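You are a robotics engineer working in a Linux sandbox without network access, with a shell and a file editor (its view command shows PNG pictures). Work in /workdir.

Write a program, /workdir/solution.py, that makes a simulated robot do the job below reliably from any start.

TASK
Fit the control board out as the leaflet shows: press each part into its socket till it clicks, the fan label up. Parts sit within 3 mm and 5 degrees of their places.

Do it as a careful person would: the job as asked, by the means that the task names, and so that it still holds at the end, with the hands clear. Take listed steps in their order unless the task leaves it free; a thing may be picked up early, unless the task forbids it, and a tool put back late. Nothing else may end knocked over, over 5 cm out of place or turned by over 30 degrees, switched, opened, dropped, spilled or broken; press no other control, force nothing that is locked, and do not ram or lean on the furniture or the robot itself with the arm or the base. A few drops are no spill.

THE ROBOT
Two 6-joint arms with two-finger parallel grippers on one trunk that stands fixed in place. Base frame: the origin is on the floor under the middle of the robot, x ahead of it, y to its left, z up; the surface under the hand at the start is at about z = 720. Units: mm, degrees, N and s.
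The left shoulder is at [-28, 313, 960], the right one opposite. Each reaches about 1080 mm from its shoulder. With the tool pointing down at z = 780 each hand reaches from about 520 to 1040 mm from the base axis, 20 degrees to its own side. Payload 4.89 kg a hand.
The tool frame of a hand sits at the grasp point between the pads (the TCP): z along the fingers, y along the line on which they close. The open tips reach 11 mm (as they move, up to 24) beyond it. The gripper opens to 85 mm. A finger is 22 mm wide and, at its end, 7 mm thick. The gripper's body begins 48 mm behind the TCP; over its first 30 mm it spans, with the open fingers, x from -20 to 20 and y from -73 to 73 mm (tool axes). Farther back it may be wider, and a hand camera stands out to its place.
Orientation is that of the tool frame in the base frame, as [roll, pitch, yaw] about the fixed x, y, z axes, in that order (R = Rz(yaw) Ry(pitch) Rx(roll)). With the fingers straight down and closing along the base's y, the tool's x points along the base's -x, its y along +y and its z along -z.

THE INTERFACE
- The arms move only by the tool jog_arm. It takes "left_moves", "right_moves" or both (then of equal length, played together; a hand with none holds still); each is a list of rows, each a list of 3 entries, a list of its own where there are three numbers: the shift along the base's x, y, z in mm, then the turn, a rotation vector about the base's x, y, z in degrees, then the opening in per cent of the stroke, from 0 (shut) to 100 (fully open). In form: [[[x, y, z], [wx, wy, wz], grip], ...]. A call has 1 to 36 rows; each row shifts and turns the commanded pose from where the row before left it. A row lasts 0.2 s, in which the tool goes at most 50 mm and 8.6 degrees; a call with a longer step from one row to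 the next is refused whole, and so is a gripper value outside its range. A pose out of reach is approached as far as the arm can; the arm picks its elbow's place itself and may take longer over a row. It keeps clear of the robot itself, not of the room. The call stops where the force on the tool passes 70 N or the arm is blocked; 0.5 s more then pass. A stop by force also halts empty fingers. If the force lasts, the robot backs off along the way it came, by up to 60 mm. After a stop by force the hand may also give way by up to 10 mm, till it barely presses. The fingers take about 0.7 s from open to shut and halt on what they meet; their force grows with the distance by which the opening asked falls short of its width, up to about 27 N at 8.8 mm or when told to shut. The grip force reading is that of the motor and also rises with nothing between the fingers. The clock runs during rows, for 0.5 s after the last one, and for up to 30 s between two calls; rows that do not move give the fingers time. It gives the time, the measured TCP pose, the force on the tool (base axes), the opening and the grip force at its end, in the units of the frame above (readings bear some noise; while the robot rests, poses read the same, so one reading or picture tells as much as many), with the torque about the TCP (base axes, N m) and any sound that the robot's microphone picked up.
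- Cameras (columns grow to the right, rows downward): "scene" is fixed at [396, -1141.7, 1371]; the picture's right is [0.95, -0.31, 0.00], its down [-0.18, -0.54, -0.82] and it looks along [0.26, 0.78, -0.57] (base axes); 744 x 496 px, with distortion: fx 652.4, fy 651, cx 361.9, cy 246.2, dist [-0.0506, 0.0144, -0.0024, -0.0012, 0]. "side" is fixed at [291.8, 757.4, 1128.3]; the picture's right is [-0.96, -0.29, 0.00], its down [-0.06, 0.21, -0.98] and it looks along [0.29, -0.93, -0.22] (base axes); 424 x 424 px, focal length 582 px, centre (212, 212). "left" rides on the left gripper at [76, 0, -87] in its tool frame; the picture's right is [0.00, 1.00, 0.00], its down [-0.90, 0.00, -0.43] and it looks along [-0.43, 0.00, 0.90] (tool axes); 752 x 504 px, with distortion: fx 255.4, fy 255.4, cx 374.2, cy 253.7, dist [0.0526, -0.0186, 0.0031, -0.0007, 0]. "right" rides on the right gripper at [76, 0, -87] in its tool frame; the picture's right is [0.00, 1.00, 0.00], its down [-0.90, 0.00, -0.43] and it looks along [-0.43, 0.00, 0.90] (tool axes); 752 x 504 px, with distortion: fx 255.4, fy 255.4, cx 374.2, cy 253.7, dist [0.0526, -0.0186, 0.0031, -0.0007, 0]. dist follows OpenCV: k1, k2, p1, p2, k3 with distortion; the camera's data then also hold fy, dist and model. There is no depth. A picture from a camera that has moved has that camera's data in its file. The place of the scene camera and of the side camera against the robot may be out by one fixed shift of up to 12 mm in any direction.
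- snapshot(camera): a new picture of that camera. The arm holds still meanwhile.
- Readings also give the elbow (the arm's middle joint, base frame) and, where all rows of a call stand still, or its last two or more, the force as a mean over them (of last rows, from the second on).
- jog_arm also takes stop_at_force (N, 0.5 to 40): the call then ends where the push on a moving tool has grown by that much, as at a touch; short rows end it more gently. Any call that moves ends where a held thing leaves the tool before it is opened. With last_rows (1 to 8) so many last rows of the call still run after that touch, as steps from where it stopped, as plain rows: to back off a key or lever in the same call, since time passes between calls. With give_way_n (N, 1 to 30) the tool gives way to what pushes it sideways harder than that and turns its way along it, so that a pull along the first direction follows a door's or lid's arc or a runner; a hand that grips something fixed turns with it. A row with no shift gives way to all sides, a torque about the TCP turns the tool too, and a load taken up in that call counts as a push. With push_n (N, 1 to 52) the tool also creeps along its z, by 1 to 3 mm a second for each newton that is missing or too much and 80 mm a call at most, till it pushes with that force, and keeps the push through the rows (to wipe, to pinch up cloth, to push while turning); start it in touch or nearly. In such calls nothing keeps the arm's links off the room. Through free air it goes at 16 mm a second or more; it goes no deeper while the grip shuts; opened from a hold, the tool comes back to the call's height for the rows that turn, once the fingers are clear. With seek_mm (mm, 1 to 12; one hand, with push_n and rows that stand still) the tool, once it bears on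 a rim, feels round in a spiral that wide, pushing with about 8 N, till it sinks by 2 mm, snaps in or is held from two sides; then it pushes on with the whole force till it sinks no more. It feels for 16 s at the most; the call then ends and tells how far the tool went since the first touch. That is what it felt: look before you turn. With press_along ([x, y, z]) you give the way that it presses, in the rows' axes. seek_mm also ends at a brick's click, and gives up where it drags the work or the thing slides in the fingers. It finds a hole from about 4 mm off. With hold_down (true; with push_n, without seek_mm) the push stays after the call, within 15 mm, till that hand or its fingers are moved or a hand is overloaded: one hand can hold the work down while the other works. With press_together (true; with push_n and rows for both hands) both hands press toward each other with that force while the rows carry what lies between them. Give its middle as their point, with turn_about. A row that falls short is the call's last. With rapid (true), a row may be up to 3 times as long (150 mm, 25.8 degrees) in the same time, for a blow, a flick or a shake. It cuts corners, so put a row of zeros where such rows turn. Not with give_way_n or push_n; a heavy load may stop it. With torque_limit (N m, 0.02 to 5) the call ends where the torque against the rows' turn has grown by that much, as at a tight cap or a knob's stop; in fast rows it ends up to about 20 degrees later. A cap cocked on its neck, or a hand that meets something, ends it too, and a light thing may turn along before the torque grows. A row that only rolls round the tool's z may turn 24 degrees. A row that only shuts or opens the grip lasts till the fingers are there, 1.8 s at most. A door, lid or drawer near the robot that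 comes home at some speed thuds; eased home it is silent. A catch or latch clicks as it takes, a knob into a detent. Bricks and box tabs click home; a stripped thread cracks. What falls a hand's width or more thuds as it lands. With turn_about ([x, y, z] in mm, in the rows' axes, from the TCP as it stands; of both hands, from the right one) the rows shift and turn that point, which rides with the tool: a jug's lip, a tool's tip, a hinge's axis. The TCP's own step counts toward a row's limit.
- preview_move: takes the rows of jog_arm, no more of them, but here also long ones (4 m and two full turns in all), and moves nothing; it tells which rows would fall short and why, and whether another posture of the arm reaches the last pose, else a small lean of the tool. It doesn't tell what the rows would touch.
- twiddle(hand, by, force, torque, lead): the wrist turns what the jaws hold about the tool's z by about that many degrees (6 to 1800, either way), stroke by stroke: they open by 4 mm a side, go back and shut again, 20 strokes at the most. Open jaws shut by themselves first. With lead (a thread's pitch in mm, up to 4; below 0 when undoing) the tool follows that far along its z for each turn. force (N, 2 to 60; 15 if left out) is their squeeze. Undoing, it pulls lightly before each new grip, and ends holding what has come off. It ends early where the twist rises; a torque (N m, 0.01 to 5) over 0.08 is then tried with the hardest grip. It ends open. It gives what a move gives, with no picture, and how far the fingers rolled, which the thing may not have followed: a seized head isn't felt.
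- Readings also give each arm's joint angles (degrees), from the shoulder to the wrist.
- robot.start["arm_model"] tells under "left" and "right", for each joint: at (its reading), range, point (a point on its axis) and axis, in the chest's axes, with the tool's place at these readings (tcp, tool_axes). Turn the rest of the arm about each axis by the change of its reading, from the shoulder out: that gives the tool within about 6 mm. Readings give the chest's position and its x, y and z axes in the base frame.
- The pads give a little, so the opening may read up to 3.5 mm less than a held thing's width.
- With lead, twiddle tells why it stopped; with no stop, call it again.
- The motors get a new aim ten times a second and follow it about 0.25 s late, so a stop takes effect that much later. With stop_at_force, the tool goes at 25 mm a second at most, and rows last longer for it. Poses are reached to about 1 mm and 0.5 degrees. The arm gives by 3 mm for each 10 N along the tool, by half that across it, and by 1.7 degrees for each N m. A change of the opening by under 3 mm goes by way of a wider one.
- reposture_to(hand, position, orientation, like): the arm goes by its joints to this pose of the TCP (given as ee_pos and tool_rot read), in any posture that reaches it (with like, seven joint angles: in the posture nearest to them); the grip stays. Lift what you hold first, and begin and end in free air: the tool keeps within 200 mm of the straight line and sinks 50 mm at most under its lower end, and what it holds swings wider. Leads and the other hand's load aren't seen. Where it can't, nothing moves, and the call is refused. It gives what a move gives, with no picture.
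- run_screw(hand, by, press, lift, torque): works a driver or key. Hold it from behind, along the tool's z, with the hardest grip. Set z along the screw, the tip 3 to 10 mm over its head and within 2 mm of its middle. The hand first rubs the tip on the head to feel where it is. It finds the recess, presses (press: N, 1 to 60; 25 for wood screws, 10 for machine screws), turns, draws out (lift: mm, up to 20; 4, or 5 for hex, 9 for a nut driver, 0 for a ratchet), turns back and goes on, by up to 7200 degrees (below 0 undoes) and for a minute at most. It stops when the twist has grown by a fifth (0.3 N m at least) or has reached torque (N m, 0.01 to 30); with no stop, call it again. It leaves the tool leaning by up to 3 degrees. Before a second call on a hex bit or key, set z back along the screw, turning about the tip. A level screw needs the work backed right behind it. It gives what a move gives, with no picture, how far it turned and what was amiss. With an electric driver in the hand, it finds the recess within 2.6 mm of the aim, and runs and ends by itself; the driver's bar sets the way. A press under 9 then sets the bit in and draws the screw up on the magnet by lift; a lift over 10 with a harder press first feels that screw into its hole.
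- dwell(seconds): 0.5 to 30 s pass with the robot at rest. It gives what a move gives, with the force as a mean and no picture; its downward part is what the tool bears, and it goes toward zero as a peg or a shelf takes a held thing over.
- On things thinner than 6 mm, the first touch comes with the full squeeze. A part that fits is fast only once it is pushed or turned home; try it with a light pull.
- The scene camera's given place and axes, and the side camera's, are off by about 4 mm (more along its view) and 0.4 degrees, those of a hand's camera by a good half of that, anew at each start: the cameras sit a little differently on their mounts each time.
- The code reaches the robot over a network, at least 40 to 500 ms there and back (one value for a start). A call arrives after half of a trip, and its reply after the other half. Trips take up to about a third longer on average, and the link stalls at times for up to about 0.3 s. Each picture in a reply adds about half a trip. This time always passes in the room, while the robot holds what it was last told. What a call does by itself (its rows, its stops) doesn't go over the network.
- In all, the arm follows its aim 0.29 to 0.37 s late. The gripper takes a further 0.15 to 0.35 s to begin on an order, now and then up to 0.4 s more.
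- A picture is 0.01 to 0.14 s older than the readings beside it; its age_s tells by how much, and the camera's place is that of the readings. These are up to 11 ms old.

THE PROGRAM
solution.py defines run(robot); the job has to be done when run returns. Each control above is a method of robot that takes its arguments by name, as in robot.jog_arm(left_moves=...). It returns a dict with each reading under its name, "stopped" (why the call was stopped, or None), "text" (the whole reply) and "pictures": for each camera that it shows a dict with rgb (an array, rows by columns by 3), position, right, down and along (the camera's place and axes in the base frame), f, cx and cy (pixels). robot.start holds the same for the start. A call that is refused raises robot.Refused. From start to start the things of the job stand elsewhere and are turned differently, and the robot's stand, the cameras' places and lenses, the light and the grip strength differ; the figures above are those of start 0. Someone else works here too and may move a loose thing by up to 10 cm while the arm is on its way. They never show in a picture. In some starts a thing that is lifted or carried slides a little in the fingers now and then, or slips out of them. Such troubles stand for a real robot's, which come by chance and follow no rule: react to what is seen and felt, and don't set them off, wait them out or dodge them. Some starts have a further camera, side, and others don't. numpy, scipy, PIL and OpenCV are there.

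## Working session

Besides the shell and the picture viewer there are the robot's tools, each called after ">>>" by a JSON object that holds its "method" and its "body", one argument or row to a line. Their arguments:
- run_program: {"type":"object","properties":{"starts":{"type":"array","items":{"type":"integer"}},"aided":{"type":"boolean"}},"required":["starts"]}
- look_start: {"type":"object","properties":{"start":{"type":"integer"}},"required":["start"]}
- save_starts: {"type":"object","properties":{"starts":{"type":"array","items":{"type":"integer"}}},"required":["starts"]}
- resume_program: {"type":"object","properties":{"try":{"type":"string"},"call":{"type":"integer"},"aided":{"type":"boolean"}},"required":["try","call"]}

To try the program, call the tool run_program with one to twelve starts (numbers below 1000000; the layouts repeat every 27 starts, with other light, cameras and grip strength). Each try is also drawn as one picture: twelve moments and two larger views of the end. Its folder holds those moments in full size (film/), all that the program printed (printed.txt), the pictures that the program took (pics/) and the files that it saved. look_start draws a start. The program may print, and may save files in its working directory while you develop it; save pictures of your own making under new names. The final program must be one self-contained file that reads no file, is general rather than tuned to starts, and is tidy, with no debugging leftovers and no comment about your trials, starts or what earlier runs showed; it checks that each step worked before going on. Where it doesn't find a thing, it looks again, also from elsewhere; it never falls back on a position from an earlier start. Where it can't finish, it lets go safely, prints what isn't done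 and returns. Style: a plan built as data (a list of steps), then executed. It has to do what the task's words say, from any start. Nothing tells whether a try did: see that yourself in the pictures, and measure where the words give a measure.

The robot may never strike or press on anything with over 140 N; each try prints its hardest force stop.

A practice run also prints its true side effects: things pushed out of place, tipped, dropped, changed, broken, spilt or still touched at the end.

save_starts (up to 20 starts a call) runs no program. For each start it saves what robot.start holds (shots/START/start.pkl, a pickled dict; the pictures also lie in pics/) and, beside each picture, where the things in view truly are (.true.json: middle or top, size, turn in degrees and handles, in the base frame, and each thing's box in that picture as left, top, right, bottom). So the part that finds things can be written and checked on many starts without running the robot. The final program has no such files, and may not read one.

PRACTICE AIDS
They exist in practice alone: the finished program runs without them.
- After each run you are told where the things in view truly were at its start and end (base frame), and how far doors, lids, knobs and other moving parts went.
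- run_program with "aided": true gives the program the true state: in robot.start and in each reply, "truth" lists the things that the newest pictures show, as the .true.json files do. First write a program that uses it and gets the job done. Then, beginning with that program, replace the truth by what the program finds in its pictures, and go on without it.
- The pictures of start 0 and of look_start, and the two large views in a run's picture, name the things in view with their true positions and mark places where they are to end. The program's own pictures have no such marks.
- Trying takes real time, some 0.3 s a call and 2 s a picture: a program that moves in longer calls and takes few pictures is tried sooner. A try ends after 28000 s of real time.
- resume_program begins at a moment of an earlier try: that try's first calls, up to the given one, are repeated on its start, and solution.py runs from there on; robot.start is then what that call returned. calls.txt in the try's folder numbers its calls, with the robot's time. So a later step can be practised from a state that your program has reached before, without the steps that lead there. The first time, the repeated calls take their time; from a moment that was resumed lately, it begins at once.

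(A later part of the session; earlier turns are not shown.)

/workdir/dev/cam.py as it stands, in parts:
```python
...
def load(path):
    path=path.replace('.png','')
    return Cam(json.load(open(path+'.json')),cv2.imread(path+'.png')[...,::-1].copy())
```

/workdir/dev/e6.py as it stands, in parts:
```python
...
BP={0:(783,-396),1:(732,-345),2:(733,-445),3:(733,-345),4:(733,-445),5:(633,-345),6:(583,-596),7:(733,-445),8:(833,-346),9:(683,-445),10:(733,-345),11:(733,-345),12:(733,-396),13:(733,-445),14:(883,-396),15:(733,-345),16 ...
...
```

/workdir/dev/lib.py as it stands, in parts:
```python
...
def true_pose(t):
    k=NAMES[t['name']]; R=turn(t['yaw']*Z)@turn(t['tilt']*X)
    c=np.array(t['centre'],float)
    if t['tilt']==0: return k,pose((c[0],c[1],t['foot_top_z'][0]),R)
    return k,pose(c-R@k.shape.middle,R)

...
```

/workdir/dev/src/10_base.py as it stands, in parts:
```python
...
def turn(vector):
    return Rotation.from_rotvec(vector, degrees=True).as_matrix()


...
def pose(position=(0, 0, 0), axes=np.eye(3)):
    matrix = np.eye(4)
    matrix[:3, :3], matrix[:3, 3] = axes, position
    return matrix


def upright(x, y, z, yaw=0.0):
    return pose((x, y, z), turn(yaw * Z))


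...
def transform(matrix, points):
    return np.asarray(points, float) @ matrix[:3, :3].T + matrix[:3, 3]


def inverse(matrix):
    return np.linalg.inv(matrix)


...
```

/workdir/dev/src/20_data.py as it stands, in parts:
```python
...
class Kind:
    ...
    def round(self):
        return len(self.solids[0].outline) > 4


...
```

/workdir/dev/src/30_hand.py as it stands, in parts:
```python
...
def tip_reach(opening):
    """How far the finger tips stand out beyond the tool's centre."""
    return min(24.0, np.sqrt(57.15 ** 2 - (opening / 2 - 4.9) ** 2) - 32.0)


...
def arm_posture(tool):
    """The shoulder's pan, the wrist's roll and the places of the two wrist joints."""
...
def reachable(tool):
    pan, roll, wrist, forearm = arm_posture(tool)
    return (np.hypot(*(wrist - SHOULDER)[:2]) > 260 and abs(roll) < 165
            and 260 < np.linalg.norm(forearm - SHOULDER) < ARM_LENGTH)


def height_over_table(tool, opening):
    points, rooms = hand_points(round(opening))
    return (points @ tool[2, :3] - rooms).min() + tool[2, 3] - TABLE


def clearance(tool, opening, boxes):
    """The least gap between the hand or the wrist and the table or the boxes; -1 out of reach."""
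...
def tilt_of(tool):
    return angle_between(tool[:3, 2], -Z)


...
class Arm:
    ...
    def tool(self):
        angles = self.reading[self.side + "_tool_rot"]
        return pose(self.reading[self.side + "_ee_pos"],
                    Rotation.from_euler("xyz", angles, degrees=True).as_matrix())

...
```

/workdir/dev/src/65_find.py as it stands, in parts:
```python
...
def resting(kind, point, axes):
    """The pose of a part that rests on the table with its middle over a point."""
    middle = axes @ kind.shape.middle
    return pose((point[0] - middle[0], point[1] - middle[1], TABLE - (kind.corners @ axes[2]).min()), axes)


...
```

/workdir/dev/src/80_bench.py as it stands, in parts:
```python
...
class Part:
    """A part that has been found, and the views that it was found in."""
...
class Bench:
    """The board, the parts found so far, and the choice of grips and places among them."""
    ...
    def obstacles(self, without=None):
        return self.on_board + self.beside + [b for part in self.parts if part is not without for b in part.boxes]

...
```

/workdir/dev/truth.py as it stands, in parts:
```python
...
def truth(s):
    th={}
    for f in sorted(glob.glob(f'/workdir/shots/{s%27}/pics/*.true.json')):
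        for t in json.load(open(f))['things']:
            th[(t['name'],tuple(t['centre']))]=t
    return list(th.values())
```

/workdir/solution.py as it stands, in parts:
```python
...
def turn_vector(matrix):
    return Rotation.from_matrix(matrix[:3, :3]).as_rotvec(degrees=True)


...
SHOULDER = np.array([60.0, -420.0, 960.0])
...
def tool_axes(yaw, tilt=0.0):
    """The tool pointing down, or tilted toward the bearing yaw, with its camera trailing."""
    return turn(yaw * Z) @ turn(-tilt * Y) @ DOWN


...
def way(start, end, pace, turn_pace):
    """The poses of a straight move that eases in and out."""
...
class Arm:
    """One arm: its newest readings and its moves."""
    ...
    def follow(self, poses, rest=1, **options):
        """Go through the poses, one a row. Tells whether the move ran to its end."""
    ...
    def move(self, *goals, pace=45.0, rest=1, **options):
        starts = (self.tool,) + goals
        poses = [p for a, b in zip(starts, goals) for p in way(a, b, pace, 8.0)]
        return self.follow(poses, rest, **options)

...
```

```bash
cd /workdir/dev; cat src/70_grip.py src/80_bench.py; cat harness.py lib.py t_survey.py e6.py
```

```text
# ------------------------------------------------------------------ ways to hold a part

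MAX_TILT = 58.0


@dataclass(eq=False)
class Grip:
    """The tool's pose in a part's frame, the width between the pads, and how poor the hold is."""
    tool: np.ndarray
    width: float
    cost: float = 0.0


def find_grips(kind):
    """All holds in which both pads lie flat on the part."""
    points, normals, areas = map(np.array, zip(*(face for solid in kind.solids for face in solid.faces(1.3))))
    for jaw, pitch in product(kind.jaws, range(0, 360, 15)):
        across = turn(jaw * Z) @ X
        approach = turn(pitch * across) @ -Z
        axes = np.c_[np.cross(across, approach), across, approach]
        flank = np.abs(normals @ across) > 0.9
        (x, y, z), off_axis = (points[flank] @ axes).T, points[flank] @ np.cross(across, Z)
        for side, depth in product((0, -4, 4), np.arange(z.min() + 4, min(z.max() + 3, z.min() + 40), 1.2)):
            middle = kind.shape.middle @ axes[:, 0] + side
            near = (np.abs(x - middle) < 12) & (z < depth + 1.7)
            under = (np.abs(x - middle) < 11) & (z < depth) & (z > depth - 37)
            if not under.any():
                continue
            low, high = y[near].min(), y[near].max()
            patches = under & (y < low + 0.4), under & (y > high - 0.4)
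            area = min(areas[flank][patch].sum() for patch in patches)
            if area > 25:
                centre = axes @ (middle, (low + high) / 2, depth - tip_reach(high - low))
                lever = np.mean([abs(off_axis[patch].mean()) for patch in patches])
                cost = 25 / np.sqrt(min(area, 220)) + 0.2 * lever + 0.1 * abs(side) + 0.2 * abs(low + high)
                yield Grip(pose(centre, axes), high - low, cost)


def cheapest(options, check):
    """Of (cost, option) pairs, what check makes of the best; it gives (added cost, result) or None."""
    best = None
    for cost, option in sorted(options, key=lambda pair: pair[0]):
        if best and cost >= best[0]:
            break
        found = check(option)
        if found and (not best or cost + found[0] < best[0]):
            best = cost + found[0], found[1]
    return best


def crowding(gap):
    """The cost of working with little room; None where there is too little."""
    return None if gap < 0.8 else 0.6 * max(0.0, 3.5 - gap)


def ways_down(kind, grip):
    """How a held part can be put on the table, as (cost, its axes there).

    It is best stood as it usually rests; else it is laid on a side, its foot away from the robot.
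    """
    side = unit(np.cross(grip.tool[:3, 1], Z))
    for up in (Z, side, -side):
        if up is Z and kind.lying:
            continue
        axes = np.eye(3) if up is Z else np.array([np.cross(-Z, up), -Z, up])
        rest = resting(kind, (0, 0), axes)
        tool = rest @ grip.tool
        if tilt_of(tool) < MAX_TILT and height_over_table(tool, grip.width) > 1:
            detour = 0 if up is Z or (kind.lying and abs(up[1]) > 0.9) else 12
            yield detour + 0.05 * tilt_of(tool) + 0.15 * (transform(rest, kind.shape.middle)[2] - TABLE), axes


# ------------------------------------------------------------------ what is known of the bench

SURE, LIKELY = 0.55, 0.48
RELEASE = 7.0
HOVER = 55.0


@dataclass(eq=False)
class Part:
    """A part that has been found, and the views that it was found in."""
    kind: Kind
    pose: np.ndarray
    views: list
    read: bool = False
    seated: bool = False

    @property
    def middle(self):
        return transform(self.pose, self.kind.shape.middle)

    @property
    def standing(self):
        return angle_between(self.pose[:3, 2], Z) < 8

    @property
    def boxes(self):
        corners = [solid.corners for solid in self.kind.solids]
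        corners += [np.array([(-length / 2, y - 1, 0), (length / 2, y + 1, 8)]) for length, y in self.kind.pins]
        return [box(c.min(0), c.max(0), self.pose) for c in corners]

    def covers(self, point):
        corners = self.kind.corners
        return gaps(point[None], [box(corners.min(0), corners.max(0), self.pose)])[0] < 3


class Bench:
    """The board, the parts found so far, and the choice of grips and places among them."""

    def __init__(self, board):
        self.board, self.parts = board, []
        self.on_board, self.beside = ([(board @ frame, half) for frame, half in boxes]
                                      for boxes in (BOARD_BOXES, NEIGHBOURS))

    def obstacles(self, without=None):
        return self.on_board + self.beside + [b for part in self.parts if part is not without for b in part.boxes]

    def missing(self, kind):
        return sum(step.kind is kind for step in PLAN) - sum(part.kind is kind for part in self.parts)

    def vacant(self, point):
        return gaps(point[None], self.beside)[0] > 0 and not any(part.covers(point) for part in self.parts)

    def discover(self, kind, views, middle, half, anyhow):
        """Add the missing parts of a kind that the views show; with anyhow, in whatever pose they lie."""
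        heights = TABLE + (np.array([7, 16, 25, 34, 43]) if anyhow else np.array([6 if kind.lying else 14]))
        spots = [spot for spot in colour_spots(kind, views, middle, half, heights)
                 if self.vacant(spot) and (anyhow or not self.over_board(spot))]
        found = []
        for spot in spots[:self.missing(kind) + 5]:
            seen_in = best_views(views, spot)
            matches = [] if self.over_board(spot) else [match_resting(kind, spot, seen_in)]
            if anyhow:
                where, value = match_tumbled(kind, spot, seen_in)
                matches.append((where, value - 0.025))
            where, value = max(matches, key=lambda match: match[1])
            found.append((value, Part(kind, where, seen_in)))
        for value, part in sorted(found, key=lambda pair: -pair[0]):
            if value > (LIKELY if anyhow else SURE) and self.missing(kind) and self.vacant(part.middle):
                part.pose = read_marks(kind, part.pose, part.views)[0]
                self.parts.append(part)

    def over_board(self, point):
        return (np.abs(transform(inverse(self.board), point)[:2] - BOARD_MIDDLE) < BOARD_HALF).all()

    def seat_for(self, step, grip, boxes):
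        """The best of the socket's equal seats for a part so held, as (cost, seat), or None."""
        def check(seat):
            tool = seat @ grip.tool
            cost = crowding(min(clearance(t, grip.width + RELEASE, boxes) for t in (tool, backed(tool, 25))))
            return None if cost is None else (cost, seat)

        seats = [self.board @ upright(*step.place, yaw) for yaw in np.arange(0, 360, 360 / step.kind.fold)]
        return cheapest([(0.003 * abs(arm_posture(seat @ grip.tool)[1]), seat) for seat in seats], check)

    def rest_for(self, part, grip, axes, boxes):
        """A free place within easy reach to put down a part so held, as (cost, pose), or None."""
        def check(rest):
            tool = rest @ grip.tool
            roomy = min(clearance(backed(tool, back), grip.width + 12, boxes) for back in (0, 25, HOVER))
            cost = crowding(roomy)
            return None if cost is None else (cost, rest)

        spots = transform(self.board, list(product(steps(-200, 260, 23), steps(-250, -140, 22), [-8])))
        reach = np.linalg.norm((spots - SHOULDER)[:, :2], axis=1)
        costs = (0.1 * np.maximum(75 - gaps(spots, boxes), 0) + 0.01 * np.abs(reach - 560)
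                 + 0.002 * np.linalg.norm(spots - part.middle, axis=1))
        costs[gaps(spots, boxes) < part.kind.shape.radius + 12] = np.inf
        forward = bearing(self.board[:3, 0])
        rests = [(costs[k] + 0.01 * abs(yaw), resting(part.kind, spots[k], turn((forward + yaw) * Z) @ axes))
                 for k in np.argsort(costs)[:5] if np.isfinite(costs[k]) for yaw in range(-180, 180, 30)]
        return cheapest(rests, check)

    def grip_for(self, part, step, tool_now):
        """How to take a part: the grip, the opening before it, and whether it can go straight in."""
        boxes = self.obstacles(part)

        @lru_cache(maxsize=None)
        def taking(grip):
            tool = part.pose @ grip.tool
            for cost, play in ((0, 13), (0.7, 7)):
                gap = clearance(tool, grip.width + play, boxes)
                if gap > 0.8:
                    gap = min(gap, height_over_table(tool, grip.width),
                              *(clearance(backed(tool, back), grip.width + play, boxes) for back in (12, 28, HOVER)))
                if gap > 2.5 or (gap > 0.8 and (play < 13 or height_over_table(tool, grip.width) < 2.6)):
                    return cost + crowding(gap), grip.width + play
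            return None

        def then(onward):
            def check(option):
                first = taking(option[0])
                second = first and onward(*option)
                return second and (first[0] + second[0], (option[0], first[1]))
            return check

        usable = []
        for grip in part.kind.grips:
            tool = part.pose @ grip.tool
            if -tool[2, 2] > np.cos(np.radians(MAX_TILT)) and height_over_table(tool, grip.width) > 0.8:
                twist = np.degrees(np.arccos(np.clip(tool[:3, 0] @ tool_now[:3, 0], -1, 1)))
                usable.append((grip.cost + 0.05 * tilt_of(tool) + 0.003 * twist, grip))
        direct = [(cost + 0.05 * tilt_of(grip.tool), (grip,)) for cost, grip in usable
                  if tilt_of(grip.tool) < (MAX_TILT if part.kind.lying else 5)]
        best = cheapest(direct, then(lambda grip: self.seat_for(step, grip, boxes)))
        if best:
            return *best[1], True
        by_table = [(cost + more, (grip, axes)) for cost, grip in usable for more, axes in ways_down(part.kind, grip)]
        best = cheapest(by_table, then(lambda grip, axes: self.rest_for(part, grip, axes, boxes)))
        if not best:
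            raise Setback(f"no way to take the {part.kind.name} where it lies")
        return *best[1], False




# ---- development harness
import pickle as _pickle
LOG = []
class _Spy:
    def __init__(s, robot): s._r = robot; s.start = robot.start; s.Refused = robot.Refused; s.n = 0; s.last = robot.start
    def __getattr__(s, name):
        def call(**k):
            r = getattr(s._r, name)(**k); s.n += 1
            if name == 'snapshot':
                LOG.append(dict(n=s.n, pic={a: b for a, b in r['pictures'][k['camera']].items() if a != 'rgb'}, cam=k['camera'], truth=r.get('truth'),
                                read={a: b for a, b in s.last.items() if a not in ('pictures', 'truth', 'arm_model')}))
            elif name != 'preview_move':
                s.last = r
                extra = [l[:160] for l in r['text'].split('\n') if not l.startswith(('left_', 'right_', 'time_s', 'chest', 'right joints', 'left joints', 'stops so far', 'truth', 'stopped: None'))]
                opts = {a: b for a, b in k.items() if not a.endswith('moves')}
                CALLS.append(f"{s.n} t={r['time_s']} {r['right_ee_pos']} {r['right_tool_rot']} F{r['right_contact_force']} w{r['right_grip_width']} {opts or ''} {r['stopped'] or ''} {' | '.join(extra)}")
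            return r
        return call
CALLS = []
_run = run
def run(robot):
    global SPY
    SPY = _Spy(robot)
    try:
        _run(SPY)
    finally:
        _pickle.dump(LOG, open('log.pkl', 'wb'))
        open('trace.txt', 'w').write('\n'.join(CALLS) + '\n')
import glob,pickle,sys,time,json
exec(''.join(open(f).read() for f in sorted(glob.glob('/workdir/dev/src/*.py'))))
np.set_printoptions(suppress=True,linewidth=220,precision=2)
from truth import truth
def load_run(path,mount=np.zeros(6),grey=(160,160,160)):
    path='/workdir/runs/'+path
    L=pickle.load(open(path+'/log.pkl','rb')); V=[]
    files=sorted((f for f in glob.glob(path+'/pics/*.png') if not f.split('/')[-1].startswith('000_')),key=lambda f:int(f.split('/')[-1].split('_')[0]))
    for k,e in enumerate(L):
        if 'rgb' not in e['pic']:
            e['pic']['rgb']=cv2.imread(files[k])[...,::-1].copy()
        class Rb: start=e['read']
        a=Arm(Rb,'right'); v=View(e['pic'],a.tool,a.width,mount,grey); v.truth=e['truth']; v.n=e.get('n'); v.tag=e.get('tag'); V.append(v)
    return V
def montage(ims,cols,path='/workdir/pics/t.png',f=1):
    ims=[np.ascontiguousarray(i) for i in ims]; ims+=[ims[0]*0]*(-len(ims)%cols)
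    im=np.vstack([np.hstack(ims[i:i+cols]) for i in range(0,len(ims),cols)])
    cv2.imwrite(path,cv2.resize(im,None,fx=f,fy=f,interpolation=cv2.INTER_AREA if f<1 else cv2.INTER_CUBIC)[...,::-1])
SURV=sorted(p.split('/')[-1] for p in glob.glob('/workdir/runs/011_*'))
NAMES={'controller module':CONTROLLER,'motor driver':DRIVER,'relay':RELAY,'terminal plug':PLUG,'fuse':FUSE,'display module':DISPLAY,'radio module':RADIO,'buzzer':BUZZER,'push-on knob':KNOB,'cooling fan':FAN}
def true_pose(t):
    k=NAMES[t['name']]; R=turn(t['yaw']*Z)@turn(t['tilt']*X)
    c=np.array(t['centre'],float)
    if t['tilt']==0: return k,pose((c[0],c[1],t['foot_top_z'][0]),R)
    return k,pose(c-R@k.shape.middle,R)

def overlay(v,k,T,size=200,half=None,col=(255,0,255)):
    sh=k.shape; c=v.project(transform(T,sh.middle)); h=(half or sh.radius*1.5)*v.scale(T[:3,3]); f=size/2/h
    im=cv2.warpAffine(v.rgb,np.array([[f,0,size/2-c[0]*f],[0,f,size/2-c[1]*f]]),(size,size),flags=cv2.INTER_CUBIC); im=(255*(im/255.)**.7).astype(np.uint8)
    w=sh.weights(transform(inverse(T),v.eye)[None])[1][0]
    for p in (v.project(transform(T,sh.edges[w>0]))-c)*f+size/2: cv2.circle(im,(int(p[0]*4),int(p[1]*4)),4,col,-1,cv2.LINE_AA,2)
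    return np.ascontiguousarray(im[::-1,::-1])
def label(im,s): cv2.putText(im,s,(2,12),0,.42,(255,255,0),1,cv2.LINE_AA); return im
def load_survey(r):
    b,m=pickle.load(open('/workdir/dev/cal.pkl','rb'))[r]; V=load_run(r,m); g=table_grey(V[0],b)
    for v in V: v.grey=g
    return b,V
def run(robot):
    left=Arm(robot,'left'); arm=Arm(robot,'right')
    left.follow([pose(left.tool[:3,3]+(np.array([450,250,1080])-left.tool[:3,3])*k/10,left.tool[:3,:3]) for k in range(1,11)])
    mount=np.zeros(6)
    def look(T):
        print(reachable(T),arm.move(T,rest=2),(arm.tool-T)[:3,3].round(1))
        return View(robot.snapshot(camera='right')['pictures']['right'],arm.tool,arm.width,mount)
    v=look(pose((600,-430,1080),tool_axes(0,12)))
    board=spot_board(v); print(board[:2,3],bearing(board[:,0]))
    def over(x,y,z,yaw,tilt=0): return board@pose((x,y,z-BOARD_TOP),tool_axes(90+yaw,tilt))
    vs=[look(over(0,35,845,0))]
    board=align_outlines(vs[0],board); print(board[:2,3],bearing(board[:,0]))
    vs+=[look(over(-40,0,830,80)),look(over(40,0,830,-80)),look(over(0,-40,810,0,30))]
    board,mount,share=fit_board(vs,board,mount,True); print(board[:2,3],bearing(board[:,0]),mount.round(2),share)
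    for x,y in [(230,-140),(0,-140),(-230,-140),(-230,70),(0,70),(230,70)]:
        for tilt in range(0,40,5):
            T=over(x,y-tilt,900,0,tilt)
            if reachable(T): break
        look(T)
from lib import *
from collections import Counter
BP={0:(783,-396),1:(732,-345),2:(733,-445),3:(733,-345),4:(733,-445),5:(633,-345),6:(583,-596),7:(733,-445),8:(833,-346),9:(683,-445),10:(733,-345),11:(733,-345),12:(733,-396),13:(733,-445),14:(883,-396),15:(733,-345),16:(683,-395),17:(733,-345),18:(683,-445),19:(783,-445),20:(833,-345),21:(783,-395),22:(783,-395),23:(683,-495),24:(733,-345),25:(733,-395),26:(783,-445)}
t=time.time(); print([(k.name,len(k.grips)) for k in NAMES.values()],time.time()-t)
for s in (map(int,sys.argv[1:]) if sys.argv[1:] else range(27)):
    B=Bench(upright(*BP[s],732,-90)); t0=time.time()
    for t in truth(s):
        k,T=true_pose(t); B.parts.append(Part(k,T,[]))
    now=pose((600,-400,900),tool_axes(0)); out=[]
    for st in PLAN:
        p=[p for p in B.parts if p.kind is st.kind and not p.seated][0]
        for it in range(4):
            try: g,o,d=B.grip_for(p,st,now)
            except Setback as e: out.append(f'{st.socket}:NOWAY{transform(inverse(B.board),p.middle).round()[:2]}'); break
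            tl=p.pose@g.tool
            if d:
                if s==0 or o-g.width<10 or st.kind is FUSE: out.append(f'{st.socket}:w{g.width:.0f}+{o-g.width:.0f}t{tilt_of(tl):.0f}'+(f'z{(g.tool@pose((0,0,tip_reach(g.width))))[2,3]:.1f}' if s==0 else ''))
                break
            bx=B.obstacles(p); r=cheapest(list(ways_down(p.kind,g)),lambda ax:B.rest_for(p,g,ax,bx)); p.pose=r[1]; out.append(f'{st.socket}>t{tilt_of(tl):.0f}')
        p.pose=B.board@pose(st.place); p.seated=True
    print(s,round(time.time()-t0),*out)
```

View /workdir/start0/pics/000_scene.png

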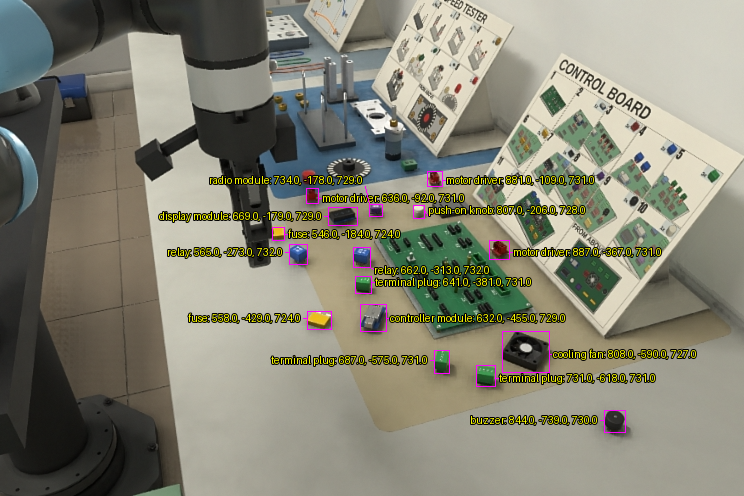

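```bash
cd /workdir; ls; ls runs | head -40; ls runs/011_*27*/ runs/011_*27*/pics | head -40; cat dev/truth.py; ls dev
```

```text
dev
mont.py
pics
runs
shots
solution.py
start0
survey.py
002_start1
004_start0
005_start0
006_start0
007_start0
008_start0
009_start0
010_start0
011_start27
011_start28
011_start30
011_start33
011_start35
011_start39
011_start41
011_start43
runs/011_start27/:
calls.txt
film
film.png
log.pkl
pics
printed.txt
solution.py
trace.txt

runs/011_start27/pics:
000_left.json
000_left.png
000_right.json
000_right.png
000_scene.json
000_scene.png
000_side.json
000_side.png
004_right.json
004_right.png
006_right.json
006_right.png
009_right.json
009_right.png
012_right.json
012_right.png
014_right.json
014_right.png
017_right.json
017_right.png
019_right.json
019_right.png
022_right.json
022_right.png
024_right.json
024_right.png
027_right.json
027_right.png
029_right.json
import json,glob
def truth(s):
    th={}
    for f in sorted(glob.glob(f'/workdir/shots/{s%27}/pics/*.true.json')):
        for t in json.load(open(f))['things']:
            th[(t['name'],tuple(t['centre']))]=t
    return list(th.values())
ba.py
ba0.pkl
ba1.pkl
ba2.py
base.py
cal.pkl
cal0.pkl
cam.py
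cols.pkl
crops.py
e1.py
e2.py
e3.py
e4.py
e5.py
e6.py
harness.py
lib.py
rect.py
show.py
src
t_survey.py
truth.py
```

```bash
cd /workdir/dev; cat > e7.py <<'EOF'
from lib import *
exec(open('e6.py').read().split('\n')[2])
for g in FUSE.grips:
    a=g.tool[:3,2]
    if abs(g.tool[0,1])>.9 and a[1]<0.01 and a[2]<0.01 and abs(g.tool[0,3])<1:
        rest=resting(FUSE,(0,0),turn(90*X)); 
        h=height_over_table(rest@g.tool,g.width)
        if h>0.5: print('t',round(tilt_of(g.tool)),'cam',g.tool[:3,0].round(1),'w',round(g.width,1),'tip',(g.tool@pose((0,0,tip_reach(g.width))))[:3,3].round(1),'h',round(h,1),'cost',round(g.cost,2))
EOF
python3 e7.py
```

```text
t 90 cam [ 0. -0. -1.] w 28.5 tip [ 0.  -0.1 14. ] h 4.4 cost 3.02
t 90 cam [ 0. -0. -1.] w 28.5 tip [ 0.  -1.3 14. ] h 3.2 cost 2.61
t 90 cam [ 0. -0. -1.] w 28.5 tip [ 0.  -2.5 14. ] h 2.0 cost 2.61
t 90 cam [ 0. -0. -1.] w 28.5 tip [ 0.  -3.7 14. ] h 0.8 cost 2.28
t 90 cam [ 0. -0. -1.] w 28.5 tip [ 0.  -0.1 18. ] h 4.4 cost 3.25
t 90 cam [ 0. -0. -1.] w 28.5 tip [ 0.  -1.3 18. ] h 3.2 cost 2.86
t 90 cam [ 0. -0. -1.] w 28.5 tip [ 0.  -2.5 18. ] h 2.0 cost 2.86
t 90 cam [ 0. -0. -1.] w 28.5 tip [ 0.  -3.7 18. ] h 0.8 cost 2.54
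t 90 cam [ 0. -0. -1.] w 28.5 tip [ 0.  -0.1 10. ] h 4.4 cost 3.9
t 90 cam [ 0. -0. -1.] w 28.5 tip [ 0.  -1.3 10. ] h 3.2 cost 3.45
t 90 cam [ 0. -0. -1.] w 28.5 tip [ 0.  -2.5 10. ] h 2.0 cost 3.45
t 90 cam [ 0. -0. -1.] w 28.5 tip [ 0.  -3.7 10. ] h 0.8 cost 3.07
t 75 cam [ 0.   0.3 -1. ] w 28.5 tip [ 0.   3.1 14.8] h 4.7 cost 4.82
t 75 cam [ 0.   0.3 -1. ] w 28.5 tip [ 0.   1.9 14.5] h 3.6 cost 3.82
t 75 cam [ 0.   0.3 -1. ] w 28.5 tip [ 0.   0.8 14.2] h 2.4 cost 3.21
t 75 cam [ 0.   0.3 -1. ] w 28.5 tip [ 0.  -0.4 13.9] h 1.3 cost 2.82
t 75 cam [ 0.   0.3 -1. ] w 28.5 tip [ 0.   2.  18.7] h 3.7 cost 4.7
t 75 cam [ 0.   0.3 -1. ] w 28.5 tip [ 0.   0.9 18.4] h 2.5 cost 3.85
t 75 cam [ 0.   0.3 -1. ] w 28.5 tip [ 0.  -0.3 18.1] h 1.4 cost 3.31
t 75 cam [ 0.   0.3 -1. ] w 28.5 tip [ 0.   3.  10.7] h 4.6 cost 5.1
t 75 cam [ 0.   0.3 -1. ] w 28.5 tip [ 0.   1.8 10.3] h 3.4 cost 4.26
t 75 cam [ 0.   0.3 -1. ] w 28.5 tip [ 0.   0.6 10. ] h 2.3 cost 3.78
t 75 cam [ 0.   0.3 -1. ] w 28.5 tip [ 0.  -0.5  9.7] h 1.1 cost 3.37
t 60 cam [ 0.   0.5 -0.9] w 28.5 tip [ 0.   5.2 17. ] h 4.2 cost 5.48
t 60 cam [ 0.   0.5 -0.9] w 28.5 tip [ 0.   4.2 16.4] h 3.2 cost 4.63
t 60 cam [ 0.   0.5 -0.9] w 28.5 tip [ 0.   3.1 15.8] h 2.1 cost 3.87
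t 60 cam [ 0.   0.5 -0.9] w 28.5 tip [ 0.   2.1 15.2] h 1.1 cost 3.29
t 60 cam [ 0.   0.5 -0.9] w 28.5 tip [ 0.   3.2 20.5] h 2.2 cost 5.7
t 60 cam [ 0.   0.5 -0.9] w 28.5 tip [ 0.   2.2 19.9] h 1.2 cost 4.7
t 60 cam [ 0.   0.5 -0.9] w 28.5 tip [ 0.   5.1 12.3] h 4.1 cost 5.92
t 60 cam [ 0.   0.5 -0.9] w 28.5 tip [ 0.   4.1 11.7] h 3.1 cost 4.84
t 60 cam [ 0.   0.5 -0.9] w 28.5 tip [ 0.   3.1 11.1] h 2.1 cost 4.23
t 60 cam [ 0.   0.5 -0.9] w 28.5 tip [ 0.   2.  10.5] h 1.0 cost 3.69
t 45 cam [ 0.   0.7 -0.7] w 28.5 tip [ 0.   4.9 18.9] h 1.7 cost 4.8
t 45 cam [ 0.   0.7 -0.7] w 28.5 tip [ 0.   4.1 18.1] h 0.8 cost 3.78
t 45 cam [ 0.   0.7 -0.7] w 28.5 tip [ 0.   6.9 15.3] h 3.6 cost 5.32
t 45 cam [ 0.   0.7 -0.7] w 28.5 tip [ 0.   6.1 14.4] h 2.8 cost 4.81
t 45 cam [ 0.   0.7 -0.7] w 28.5 tip [ 0.   5.2 13.6] h 1.9 cost 4.43
t 45 cam [ 0.   0.7 -0.7] w 28.5 tip [ 0.   4.4 12.7] h 1.1 cost 3.79
t 30 cam [ 0.   0.9 -0.5] w 28.5 tip [ 0.   7.6 19.2] h 2.6 cost 5.3
t 30 cam [ 0.   0.9 -0.5] w 28.5 tip [ 0.   7.  18.2] h 2.0 cost 4.78
t 30 cam [ 0.   0.9 -0.5] w 28.5 tip [ 0.   6.4 17.1] h 1.4 cost 4.27
t 30 cam [ 0.   0.9 -0.5] w 28.5 tip [ 0.   5.8 16.1] h 0.8 cost 3.93
t 45 cam [-0.  -0.7  0.7] w 28.5 tip [ 0.   4.9 18.9] h 1.7 cost 4.8
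t 45 cam [-0.  -0.7  0.7] w 28.5 tip [ 0.   4.1 18.1] h 0.8 cost 3.78
t 45 cam [-0.  -0.7  0.7] w 28.5 tip [ 0.   6.9 15.3] h 3.6 cost 5.32
t 45 cam [-0.  -0.7  0.7] w 28.5 tip [ 0.   6.1 14.4] h 2.8 cost 4.81
t 45 cam [-0.  -0.7  0.7] w 28.5 tip [ 0.   5.2 13.6] h 1.9 cost 4.43
t 45 cam [-0.  -0.7  0.7] w 28.5 tip [ 0.   4.4 12.7] h 1.1 cost 3.79
t 60 cam [-0.  -0.5  0.9] w 28.5 tip [ 0.   5.2 17. ] h 4.2 cost 5.48
t 60 cam [-0.  -0.5  0.9] w 28.5 tip [ 0.   4.2 16.4] h 3.2 cost 4.63
t 60 cam [-0.  -0.5  0.9] w 28.5 tip [ 0.   3.1 15.8] h 2.1 cost 3.87
t 60 cam [-0.  -0.5  0.9] w 28.5 tip [ 0.   2.1 15.2] h 1.1 cost 3.29
t 60 cam [-0.  -0.5  0.9] w 28.5 tip [ 0.   5.1 12.3] h 4.1 cost 5.92
t 60 cam [-0.  -0.5  0.9] w 28.5 tip [ 0.   4.1 11.7] h 3.1 cost 4.84
t 60 cam [-0.  -0.5  0.9] w 28.5 tip [ 0.   3.1 11.1] h 2.1 cost 4.23
t 60 cam [-0.  -0.5  0.9] w 28.5 tip [ 0.   2.  10.5] h 1.0 cost 3.69
t 60 cam [-0.  -0.5  0.9] w 28.5 tip [ 0.   3.2 20.5] h 2.2 cost 5.7
t 60 cam [-0.  -0.5  0.9] w 28.5 tip [ 0.   2.2 19.9] h 1.2 cost 4.7
t 75 cam [-0.  -0.3  1. ] w 28.5 tip [ 0.   3.1 14.8] h 4.7 cost 4.82
t 75 cam [-0.  -0.3  1. ] w 28.5 tip [ 0.   1.9 14.5] h 3.6 cost 3.82
t 75 cam [-0.  -0.3  1. ] w 28.5 tip [ 0.   0.8 14.2] h 2.4 cost 3.21
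t 75 cam [-0.  -0.3  1. ] w 28.5 tip [-0.  -0.4 13.9] h 1.3 cost 2.82
t 75 cam [-0.  -0.3  1. ] w 28.5 tip [ 0.   3.  10.7] h 4.6 cost 5.1
t 75 cam [-0.  -0.3  1. ] w 28.5 tip [ 0.   1.8 10.3] h 3.4 cost 4.26
t 75 cam [-0.  -0.3  1. ] w 28.5 tip [ 0.   0.6 10. ] h 2.3 cost 3.78
t 75 cam [-0.  -0.3  1. ] w 28.5 tip [-0.  -0.5  9.7] h 1.1 cost 3.37
t 75 cam [-0.  -0.3  1. ] w 28.5 tip [ 0.   2.  18.7] h 3.7 cost 4.7
t 75 cam [-0.  -0.3  1. ] w 28.5 tip [ 0.   0.9 18.4] h 2.5 cost 3.85
t 75 cam [-0.  -0.3  1. ] w 28.5 tip [-0.  -0.3 18.1] h 1.4 cost 3.31
t 90 cam [-0. -0.  1.] w 28.5 tip [-0.  -0.1 14. ] h 4.4 cost 3.02
t 90 cam [-0. -0.  1.] w 28.5 tip [-0.  -1.3 14. ] h 3.2 cost 2.61
t 90 cam [-0. -0.  1.] w 28.5 tip [-0.  -2.5 14. ] h 2.0 cost 2.61
t 90 cam [-0. -0.  1.] w 28.5 tip [-0.  -3.7 14. ] h 0.8 cost 2.28
t 90 cam [-0. -0.  1.] w 28.5 tip [-0.  -0.1 10. ] h 4.4 cost 3.9
t 90 cam [-0. -0.  1.] w 28.5 tip [-0.  -1.3 10. ] h 3.2 cost 3.45
t 90 cam [-0. -0.  1.] w 28.5 tip [-0.  -2.5 10. ] h 2.0 cost 3.45
t 90 cam [-0. -0.  1.] w 28.5 tip [-0.  -3.7 10. ] h 0.8 cost 3.07
t 90 cam [-0. -0.  1.] w 28.5 tip [-0.  -0.1 18. ] h 4.4 cost 3.25
t 90 cam [-0. -0.  1.] w 28.5 tip [-0.  -1.3 18. ] h 3.2 cost 2.86
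t 90 cam [-0. -0.  1.] w 28.5 tip [-0.  -2.5 18. ] h 2.0 cost 2.86
t 90 cam [-0. -0.  1.] w 28.5 tip [-0.  -3.7 18. ] h 0.8 cost 2.54
```

```bash
cd /workdir/dev; cat > e7.py <<'EOF'
from lib import *
exec(open('e6.py').read().split('\n')[2])
for s in (1,2,3,5,6,14):
    B=Bench(upright(*BP[s],732,-90))
    for t in truth(s):
        k,T=true_pose(t); B.parts.append(Part(k,T,[]))
    for st in PLAN[:9]:
        p=[p for p in B.parts if p.kind is st.kind and not p.seated][0]
        p.pose=B.board@pose(st.place); p.seated=True
    for st in PLAN[9:11]:
        p=[p for p in B.parts if p.kind is st.kind and not p.seated][0]
        bx=B.obstacles(p)
        print(s,st.socket,transform(inverse(B.board),p.middle).round())
        seen=set()
        for g in FUSE.grips:
            a=g.tool[:3,2]
            key=(round(tilt_of(g.tool)),g.tool[2,0]>0)
            rest=resting(FUSE,(0,0),turn(90*X))
            if abs(g.tool[0,1])>.9 and a[1]<0.01 and a[2]<0.01 and abs(g.tool[0,3])<1 and 25<key[0]<61 and key not in seen and 0.7<height_over_table(rest@g.tool,g.width)<1.9:
                seen.add(key)
                print('  ',key,[ (round(clearance(B.board@upright(*st.place,yaw)@g.tool,g.width+7,bx),1),round(arm_posture(B.board@upright(*st.place,yaw)@g.tool)[1]),reachable(B.board@upright(*st.place,yaw)@g.tool)) for yaw in (0,180)], (B.board@upright(*st.place,0)@g.tool)[:3,2].round(1))
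        p.pose=B.board@pose(st.place); p.seated=True
EOF
python3 e7.py | sed 's/np.float64//g; s/np.True_/T/g; s/np.False_/F/g'
```

```text
1 F1 [-76. 110.  -8.]
   (60, F) [(-1.0, 177, F), ((-10.1), -8, T)] [-0.9 -0.  -0.5]
   (45, F) [(-1.0, 175, F), ((9.0), -10, T)] [-0.7 -0.  -0.7]
   (30, F) [(-1.0, 173, F), ((10.2), -11, T)] [-0.5 -0.  -0.9]
   (45, T) [((-2.1), -5, T), (-1.0, 170, F)] [-0.7 -0.  -0.7]
   (60, T) [((-33.6), -3, T), (-1.0, 172, F)] [-0.9 -0.  -0.5]
1 F2 [-190. -228.   -8.]
   (60, F) [(-1.0, 175, F), ((-9.1), -12, T)] [-0.9 -0.  -0.5]
   (45, F) [(-1.0, 173, F), ((3.7), -14, T)] [-0.7 -0.  -0.7]
   (30, F) [(-1.0, 170, F), ((1.8), -16, T)] [-0.5 -0.  -0.9]
   (45, T) [((-1.3), -7, T), (-1.0, 166, F)] [-0.7 -0.  -0.7]
   (60, T) [((-33.6), -5, T), (-1.0, 168, F)] [-0.9 -0.  -0.5]
2 F1 [-235. -105.   -8.]
   (60, F) [(-1.0, 173, F), ((-8.7), -16, T)] [-0.9 -0.  -0.5]
   (45, F) [(-1.0, 170, F), ((9.0), -20, T)] [-0.7 -0.  -0.7]
   (30, F) [(-1.0, 167, F), ((10.2), -21, T)] [-0.5 -0.  -0.9]
   (45, T) [((-2.1), -10, T), ((9.0), 160, T)] [-0.7 -0.  -0.7]
   (60, T) [((-33.6), -7, T), ((-7.6), 164, T)] [-0.9 -0.  -0.5]
2 F2 [174. 105.  -8.]
   (60, F) [(-1.0, 172, F), ((-8.7), -20, T)] [-0.9 -0.  -0.5]
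   (45, F) [(-1.0, 168, F), ((3.7), -24, T)] [-0.7 -0.  -0.7]
   (30, F) [((0.2), 164, T), ((1.8), -26, T)] [-0.5 -0.  -0.9]
   (45, T) [((-1.3), -12, T), ((3.7), 156, T)] [-0.7 -0.  -0.7]
   (60, T) [((-33.6), -8, T), ((-5.9), 160, T)] [-0.9 -0.  -0.5]
3 F1 [-140.   97.   -5.]
   (60, F) [(-1.0, 177, F), ((-10.1), -8, T)] [-0.9 -0.  -0.5]
   (45, F) [(-1.0, 175, F), ((9.0), -10, T)] [-0.7 -0.  -0.7]
   (30, F) [(-1.0, 173, F), ((10.2), -11, T)] [-0.5 -0.  -0.9]
   (45, T) [((-2.1), -5, T), (-1.0, 170, F)] [-0.7 -0.  -0.7]
   (60, T) [((-33.6), -3, T), (-1.0, 172, F)] [-0.9 -0.  -0.5]
3 F2 [ 85. 107.  -8.]
   (60, F) [(-1.0, 175, F), ((-9.2), -11, T)] [-0.9 -0.  -0.5]
   (45, F) [(-1.0, 173, F), ((3.7), -14, T)] [-0.7 -0.  -0.7]
   (30, F) [(-1.0, 170, F), ((1.8), -15, T)] [-0.5 -0.  -0.9]
   (45, T) [((-1.3), -7, T), (-1.0, 166, F)] [-0.7 -0.  -0.7]
   (60, T) [((-33.6), -5, T), (-1.0, 169, F)] [-0.9 -0.  -0.5]
5 F1 [-265.  145.   -8.]
   (60, F) [(-1.0, 176, F), ((-9.3), -11, T)] [-0.9 -0.  -0.5]
   (45, F) [(-1.0, 174, F), (-1.0, -13, F)] [-0.7 -0.  -0.7]
   (30, F) [(-1.0, 172, F), ((10.2), -14, T)] [-0.5 -0.  -0.9]
   (45, T) [((-2.1), -6, T), (-1.0, 167, F)] [-0.7 -0.  -0.7]
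   (60, T) [((-33.6), -4, T), (-1.0, 169, F)] [-0.9 -0.  -0.5]
5 F2 [-301.   55.   -8.]
   (60, F) [(-1.0, 174, F), ((-8.7), -16, T)] [-0.9 -0.  -0.5]
   (45, F) [(-1.0, 172, F), (-1.0, -19, F)] [-0.7 -0.  -0.7]
   (30, F) [(-1.0, 169, F), ((1.8), -20, T)] [-0.5 -0.  -0.9]
   (45, T) [((-1.3), -8, T), (-1.0, 161, F)] [-0.7 -0.  -0.7]
   (60, T) [((-33.6), -6, T), ((-7.4), 164, T)] [-0.9 -0.  -0.5]
6 F1 [-155.   10.   -8.]
   (60, F) [(-1.0, 165, F), (-1.0, -49, F)] [-0.9 -0.  -0.5]
   (45, F) [((-2.1), 158, T), (-1.0, -51, F)] [-0.7 -0.  -0.7]
   (30, F) [((-0.2), 152, T), ((10.2), -49, T)] [-0.5 -0.  -0.9]
   (45, T) [((-2.1), -22, T), (-1.0, 129, F)] [-0.7 -0.  -0.7]
   (60, T) [((-33.6), -15, T), (-1.0, 131, F)] [-0.9 -0.  -0.5]
6 F2 [-282.  162.   -8.]
   (60, F) [((-33.6), 163, T), ((-8.7), -53, T)] [-0.9 -0.  -0.5]
   (45, F) [((-1.3), 156, T), ((3.7), -55, T)] [-0.7 -0.  -0.7]
   (30, F) [((0.2), 149, T), ((1.8), -53, T)] [-0.5 -0.  -0.9]
   (45, T) [((-1.3), -24, T), ((3.7), 125, T)] [-0.7 -0.  -0.7]
   (60, T) [((-33.6), -17, T), ((2.1), 127, T)] [-0.9 -0.  -0.5]
14 F1 [-173.  -70.   -8.]
   (60, F) [(-1.0, 176, F), ((-10.0), -8, T)] [-0.9 -0.  -0.5]
   (45, F) [(-1.0, 174, F), ((9.0), -11, T)] [-0.7 -0.  -0.7]
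   (30, F) [(-1.0, 172, F), ((10.2), -12, T)] [-0.5 -0.  -0.9]
   (45, T) [(-1.0, -6, F), (-1.0, 169, F)] [-0.7 -0.  -0.7]
   (60, T) [(-1.0, -4, F), (-1.0, 172, F)] [-0.9 -0.  -0.5]
14 F2 [-117.  108.   -8.]
   (60, F) [(-1.0, 174, F), ((-9.3), -11, T)] [-0.9 -0.  -0.5]
   (45, F) [(-1.0, 172, F), ((3.7), -14, T)] [-0.7 -0.  -0.7]
   (30, F) [(-1.0, 169, F), ((1.8), -16, T)] [-0.5 -0.  -0.9]
   (45, T) [(-1.0, -8, F), (-1.0, 166, F)] [-0.7 -0.  -0.7]
   (60, T) [(-1.0, -6, F), (-1.0, 169, F)] [-0.9 -0.  -0.5]
```

```bash
cd /workdir/dev; python3 -c "
import pickle
s=pickle.load(open('../shots/0/start.pkl','rb'))
m=s['arm_model']['right']
print(m if not isinstance(m,dict) else '\n'.join(f'{k}: {v}' for k,v in m.items()))
print([k for k in s])
"; grep -h -i "reach\|robot itself\|limit" ../runs/*/trace.txt ../runs/*/printed.txt | cut -c1-260 | head -20
```

```text
at: [-37.66, -7.96, 0.0, 121.46, 113.5, 89.99, -37.69]
range: [[-170.0, 170.0], [-95.0, 112.0], [0.0, 0.0], [2.0, 164.0], [-66.0, 273.0], [-170.0, 170.0], [-175.0, 175.0]]
point: [[60.0, -420.0, 0.0], [144.3, -310.8, 0.0], [144.3, -310.8, 0.0], [17.7, -378.5, 420.9], [302.3, -598.1, 264.6], [379.9, -497.6, 264.6], [459.0, -558.7, 164.6]]
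axis: [[0.0, 0.0, 1.0], [0.611, 0.7917, 0.0], [0.0, 0.0, 0.0], [0.611, 0.7917, 0.0], [-0.611, -0.7917, 0.0], [-0.7917, 0.611, 0.0], [0.0001, 0.0001, -1.0]]
slides: [False, False, False, False, False, False, False]
tcp: [459.0, -558.6, 22.6]
tool_axes: [[-1.0, -0.0005, -0.0001], [-0.0005, 1.0, 0.0001], [0.0001, 0.0001, -1.0]]
['stopped', 'text', 'time_s', 'left_ee_pos', 'left_tool_rot', 'left_contact_force', 'left_ft_torque', 'left_grip_width', 'left_grip_force', 'left_joint angles', 'left_elbow', 'right_ee_pos', 'right_tool_rot', 'right_contact_force', 'right_ft_torque', 'right_grip_width', 'right_grip_force', 'right_joint angles', 'right_elbow', 'chest position', 'chest axes', 'pictures', 'arm_model']
go [636. -92. 800.] err [ -2.2 -38.    0.6] [ 0.08 -0.21 -9.  ] None 65.8 F [-0.2, 0.5, -0.2] w 85.2 0.0 ['right hand out of reach, approached as far as the arm can: row 11 (row 11: the arm would meet the other arm; short by 6.0 mm and 2.0 degrees)']
go [606. -92. 800.] err [ 30.1 -36.7   2.4] [ 0.09 -0.11 -9.1 ] None 74.4 F [0.1, 0.1, 0.4] w 85.2 0.0 ['right hand out of reach, approached as far as the arm can: row 3 (row 3: the arm would meet the other arm; short by 30.0 mm and 0.0 degrees)']
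go [ 920. -739.  800.] err [ -8.  -39.6  -1.3] [-0.14 -0.49 -9.9 ] None 246.4 F [0.0, -0.5, -0.4] w 85.2 0.0 ['right hand out of reach, approached as far as the arm can: row 2 (row 2: joint 3 at its end (1 is at the shoulder); short by 39.0 mm and 0.0 degrees)
{'stopped': None, 'text': 'every row is in reach', 'every row is in reach': ''}
{'stopped': None, 'text': 'right hand would fall short: row 2 (row 2: joint 3 at its end (1 is at the shoulder); short by 226.0 mm and 0.0 degrees; no clear posture reaches the last pose from here)', 'right hand would fall short': 'row 2 (row 2: joint 3 at its
{'stopped': None, 'text': 'right hand would fall short: row 1, 2 (row 1: joint 6 at its end (1 is at the shoulder); short by 2.0 mm and 32.0 degrees; another posture of the arm reaches the last pose)', 'right hand would fall short': 'row 1, 2 (row 1: joint 6 a
```

```bash
cd /workdir/dev; cat > t_prev.py <<'EOF'
def run(robot):
    import pickle
    left=Arm(robot,'left'); arm=Arm(robot,'right')
    left.follow([pose(left.tool[:3,3]+(np.array([450,250,1080])-left.tool[:3,3])*k/10,left.tool[:3,:3]) for k in range(1,11)])
    arm.move(pose((650,-400,900),tool_axes(0)))
    rng=np.random.default_rng(1); out=[]
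    while len(out)<420:
        p=np.array([rng.uniform(380,1080),rng.uniform(-900,0),rng.uniform(740,830)])
        a=rng.uniform(0,2*np.pi); t=rng.choice([0,15,30,45,55])
        T=pose(p,turn(t*np.array([np.cos(a),np.sin(a),0]))@tool_axes(rng.uniform(-180,180)))
        pan,roll,w,f=arm_posture(T); r=np.hypot(*(w-SHOULDER)[:2]); d=np.linalg.norm(f-SHOULDER)
        if d>830 or abs(roll)>178: continue
        if not(r<380 or d<330 or d>790 or abs(roll)>163) and rng.random()>0.04: continue
        P=[arm.tool]+way(arm.tool,T,45); P=P[:-1:3]+[P[-1]]
        rows=[[(b-a)[:3,3].tolist(),turn_vector(b@inverse(a)).tolist(),100] for a,b in zip(P,P[1:])]
        out.append((T,len(rows),robot.preview_move(right_moves=rows)['text']))
    pickle.dump(out,open('prev.pkl','wb'))
EOF
cat src/*.py t_prev.py > ../solution.py
```

```text
(no output)
```

>>> {"method": "run_program", "body": {
  "starts": [0]
}}

```text
start 0: the program ran to its end; ended at 97 s after 422 calls; force stops 0; side effects: none; picture: runs/012_start0/film.png
truly, at the start (base frame, mm): controller module middle [632.0, -455.0, 729.0], turned 55.0 degrees; motor driver middle [636.0, -92.0, 731.0], turned 78.0 degrees; motor driver middle [881.0, -109.0, 731.0], turned 84.0 degrees; motor driver middle [887.0, -367.0, 731.0], turned -78.0 degrees; relay middle [565.0, -273.0, 732.0], turned 118.0 degrees; relay middle [662.0, -313.0, 732.0], turned -38.0 degrees; terminal plug middle [731.0, -618.0, 731.0], turned 147.0 degrees; terminal plug middle [641.0, -381.0, 731.0], turned -29.0 degrees; terminal plug middle [687.0, -575.0, 731.0], turned -123.0 degrees; fuse middle [558.0, -429.0, 724.0], turned -42.0 degrees; fuse middle [546.0, -184.0, 724.0], turned 78.0 degrees; display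 module middle [669.0, -179.0, 729.0], turned -174.0 degrees; radio module middle [734.0, -178.0, 729.0], turned 164.0 degrees; buzzer middle [844.0, -739.0, 730.0], turned 137.0 degrees; push-on knob middle [807.0, -206.0, 728.0], turned 45.0 degrees; cooling fan middle [808.0, -590.0, 727.0], turned -141.0 degrees
truly, at the end (base frame, mm): controller module middle [632.0, -455.0, 729.0], turned 55.0 degrees; motor driver middle [636.0, -92.0, 731.0], turned 78.0 degrees; motor driver middle [881.0, -109.0, 731.0], turned 84.0 degrees; motor driver middle [887.0, -367.0, 731.0], turned -78.0 degrees; relay middle [565.0, -273.0, 732.0], turned 118.0 degrees; relay middle [662.0, -313.0, 732.0], turned -38.0 degrees; terminal plug middle [731.0, -618.0, 731.0], turned 147.0 degrees; terminal plug middle [641.0, -381.0, 731.0], turned -29.0 degrees; terminal plug middle [687.0, -575.0, 731.0], turned -123.0 degrees; fuse middle [558.0, -429.0, 724.0], turned -42.0 degrees; fuse middle [546.0, -184.0, 724.0], turned 78.0 degrees; display module middle [669.0, -179.0, 729.0], turned -174.0 degrees; radio module middle [734.0, -178.0, 729.0], turned 164.0 degrees; buzzer middle [844.0, -739.0, 730.0], turned 137.0 degrees; push-on knob middle [807.0, -206.0, 728.0], turned 45.0 degrees; cooling fan middle [808.0, -590.0, 727.0], turned -141.0 degrees
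```

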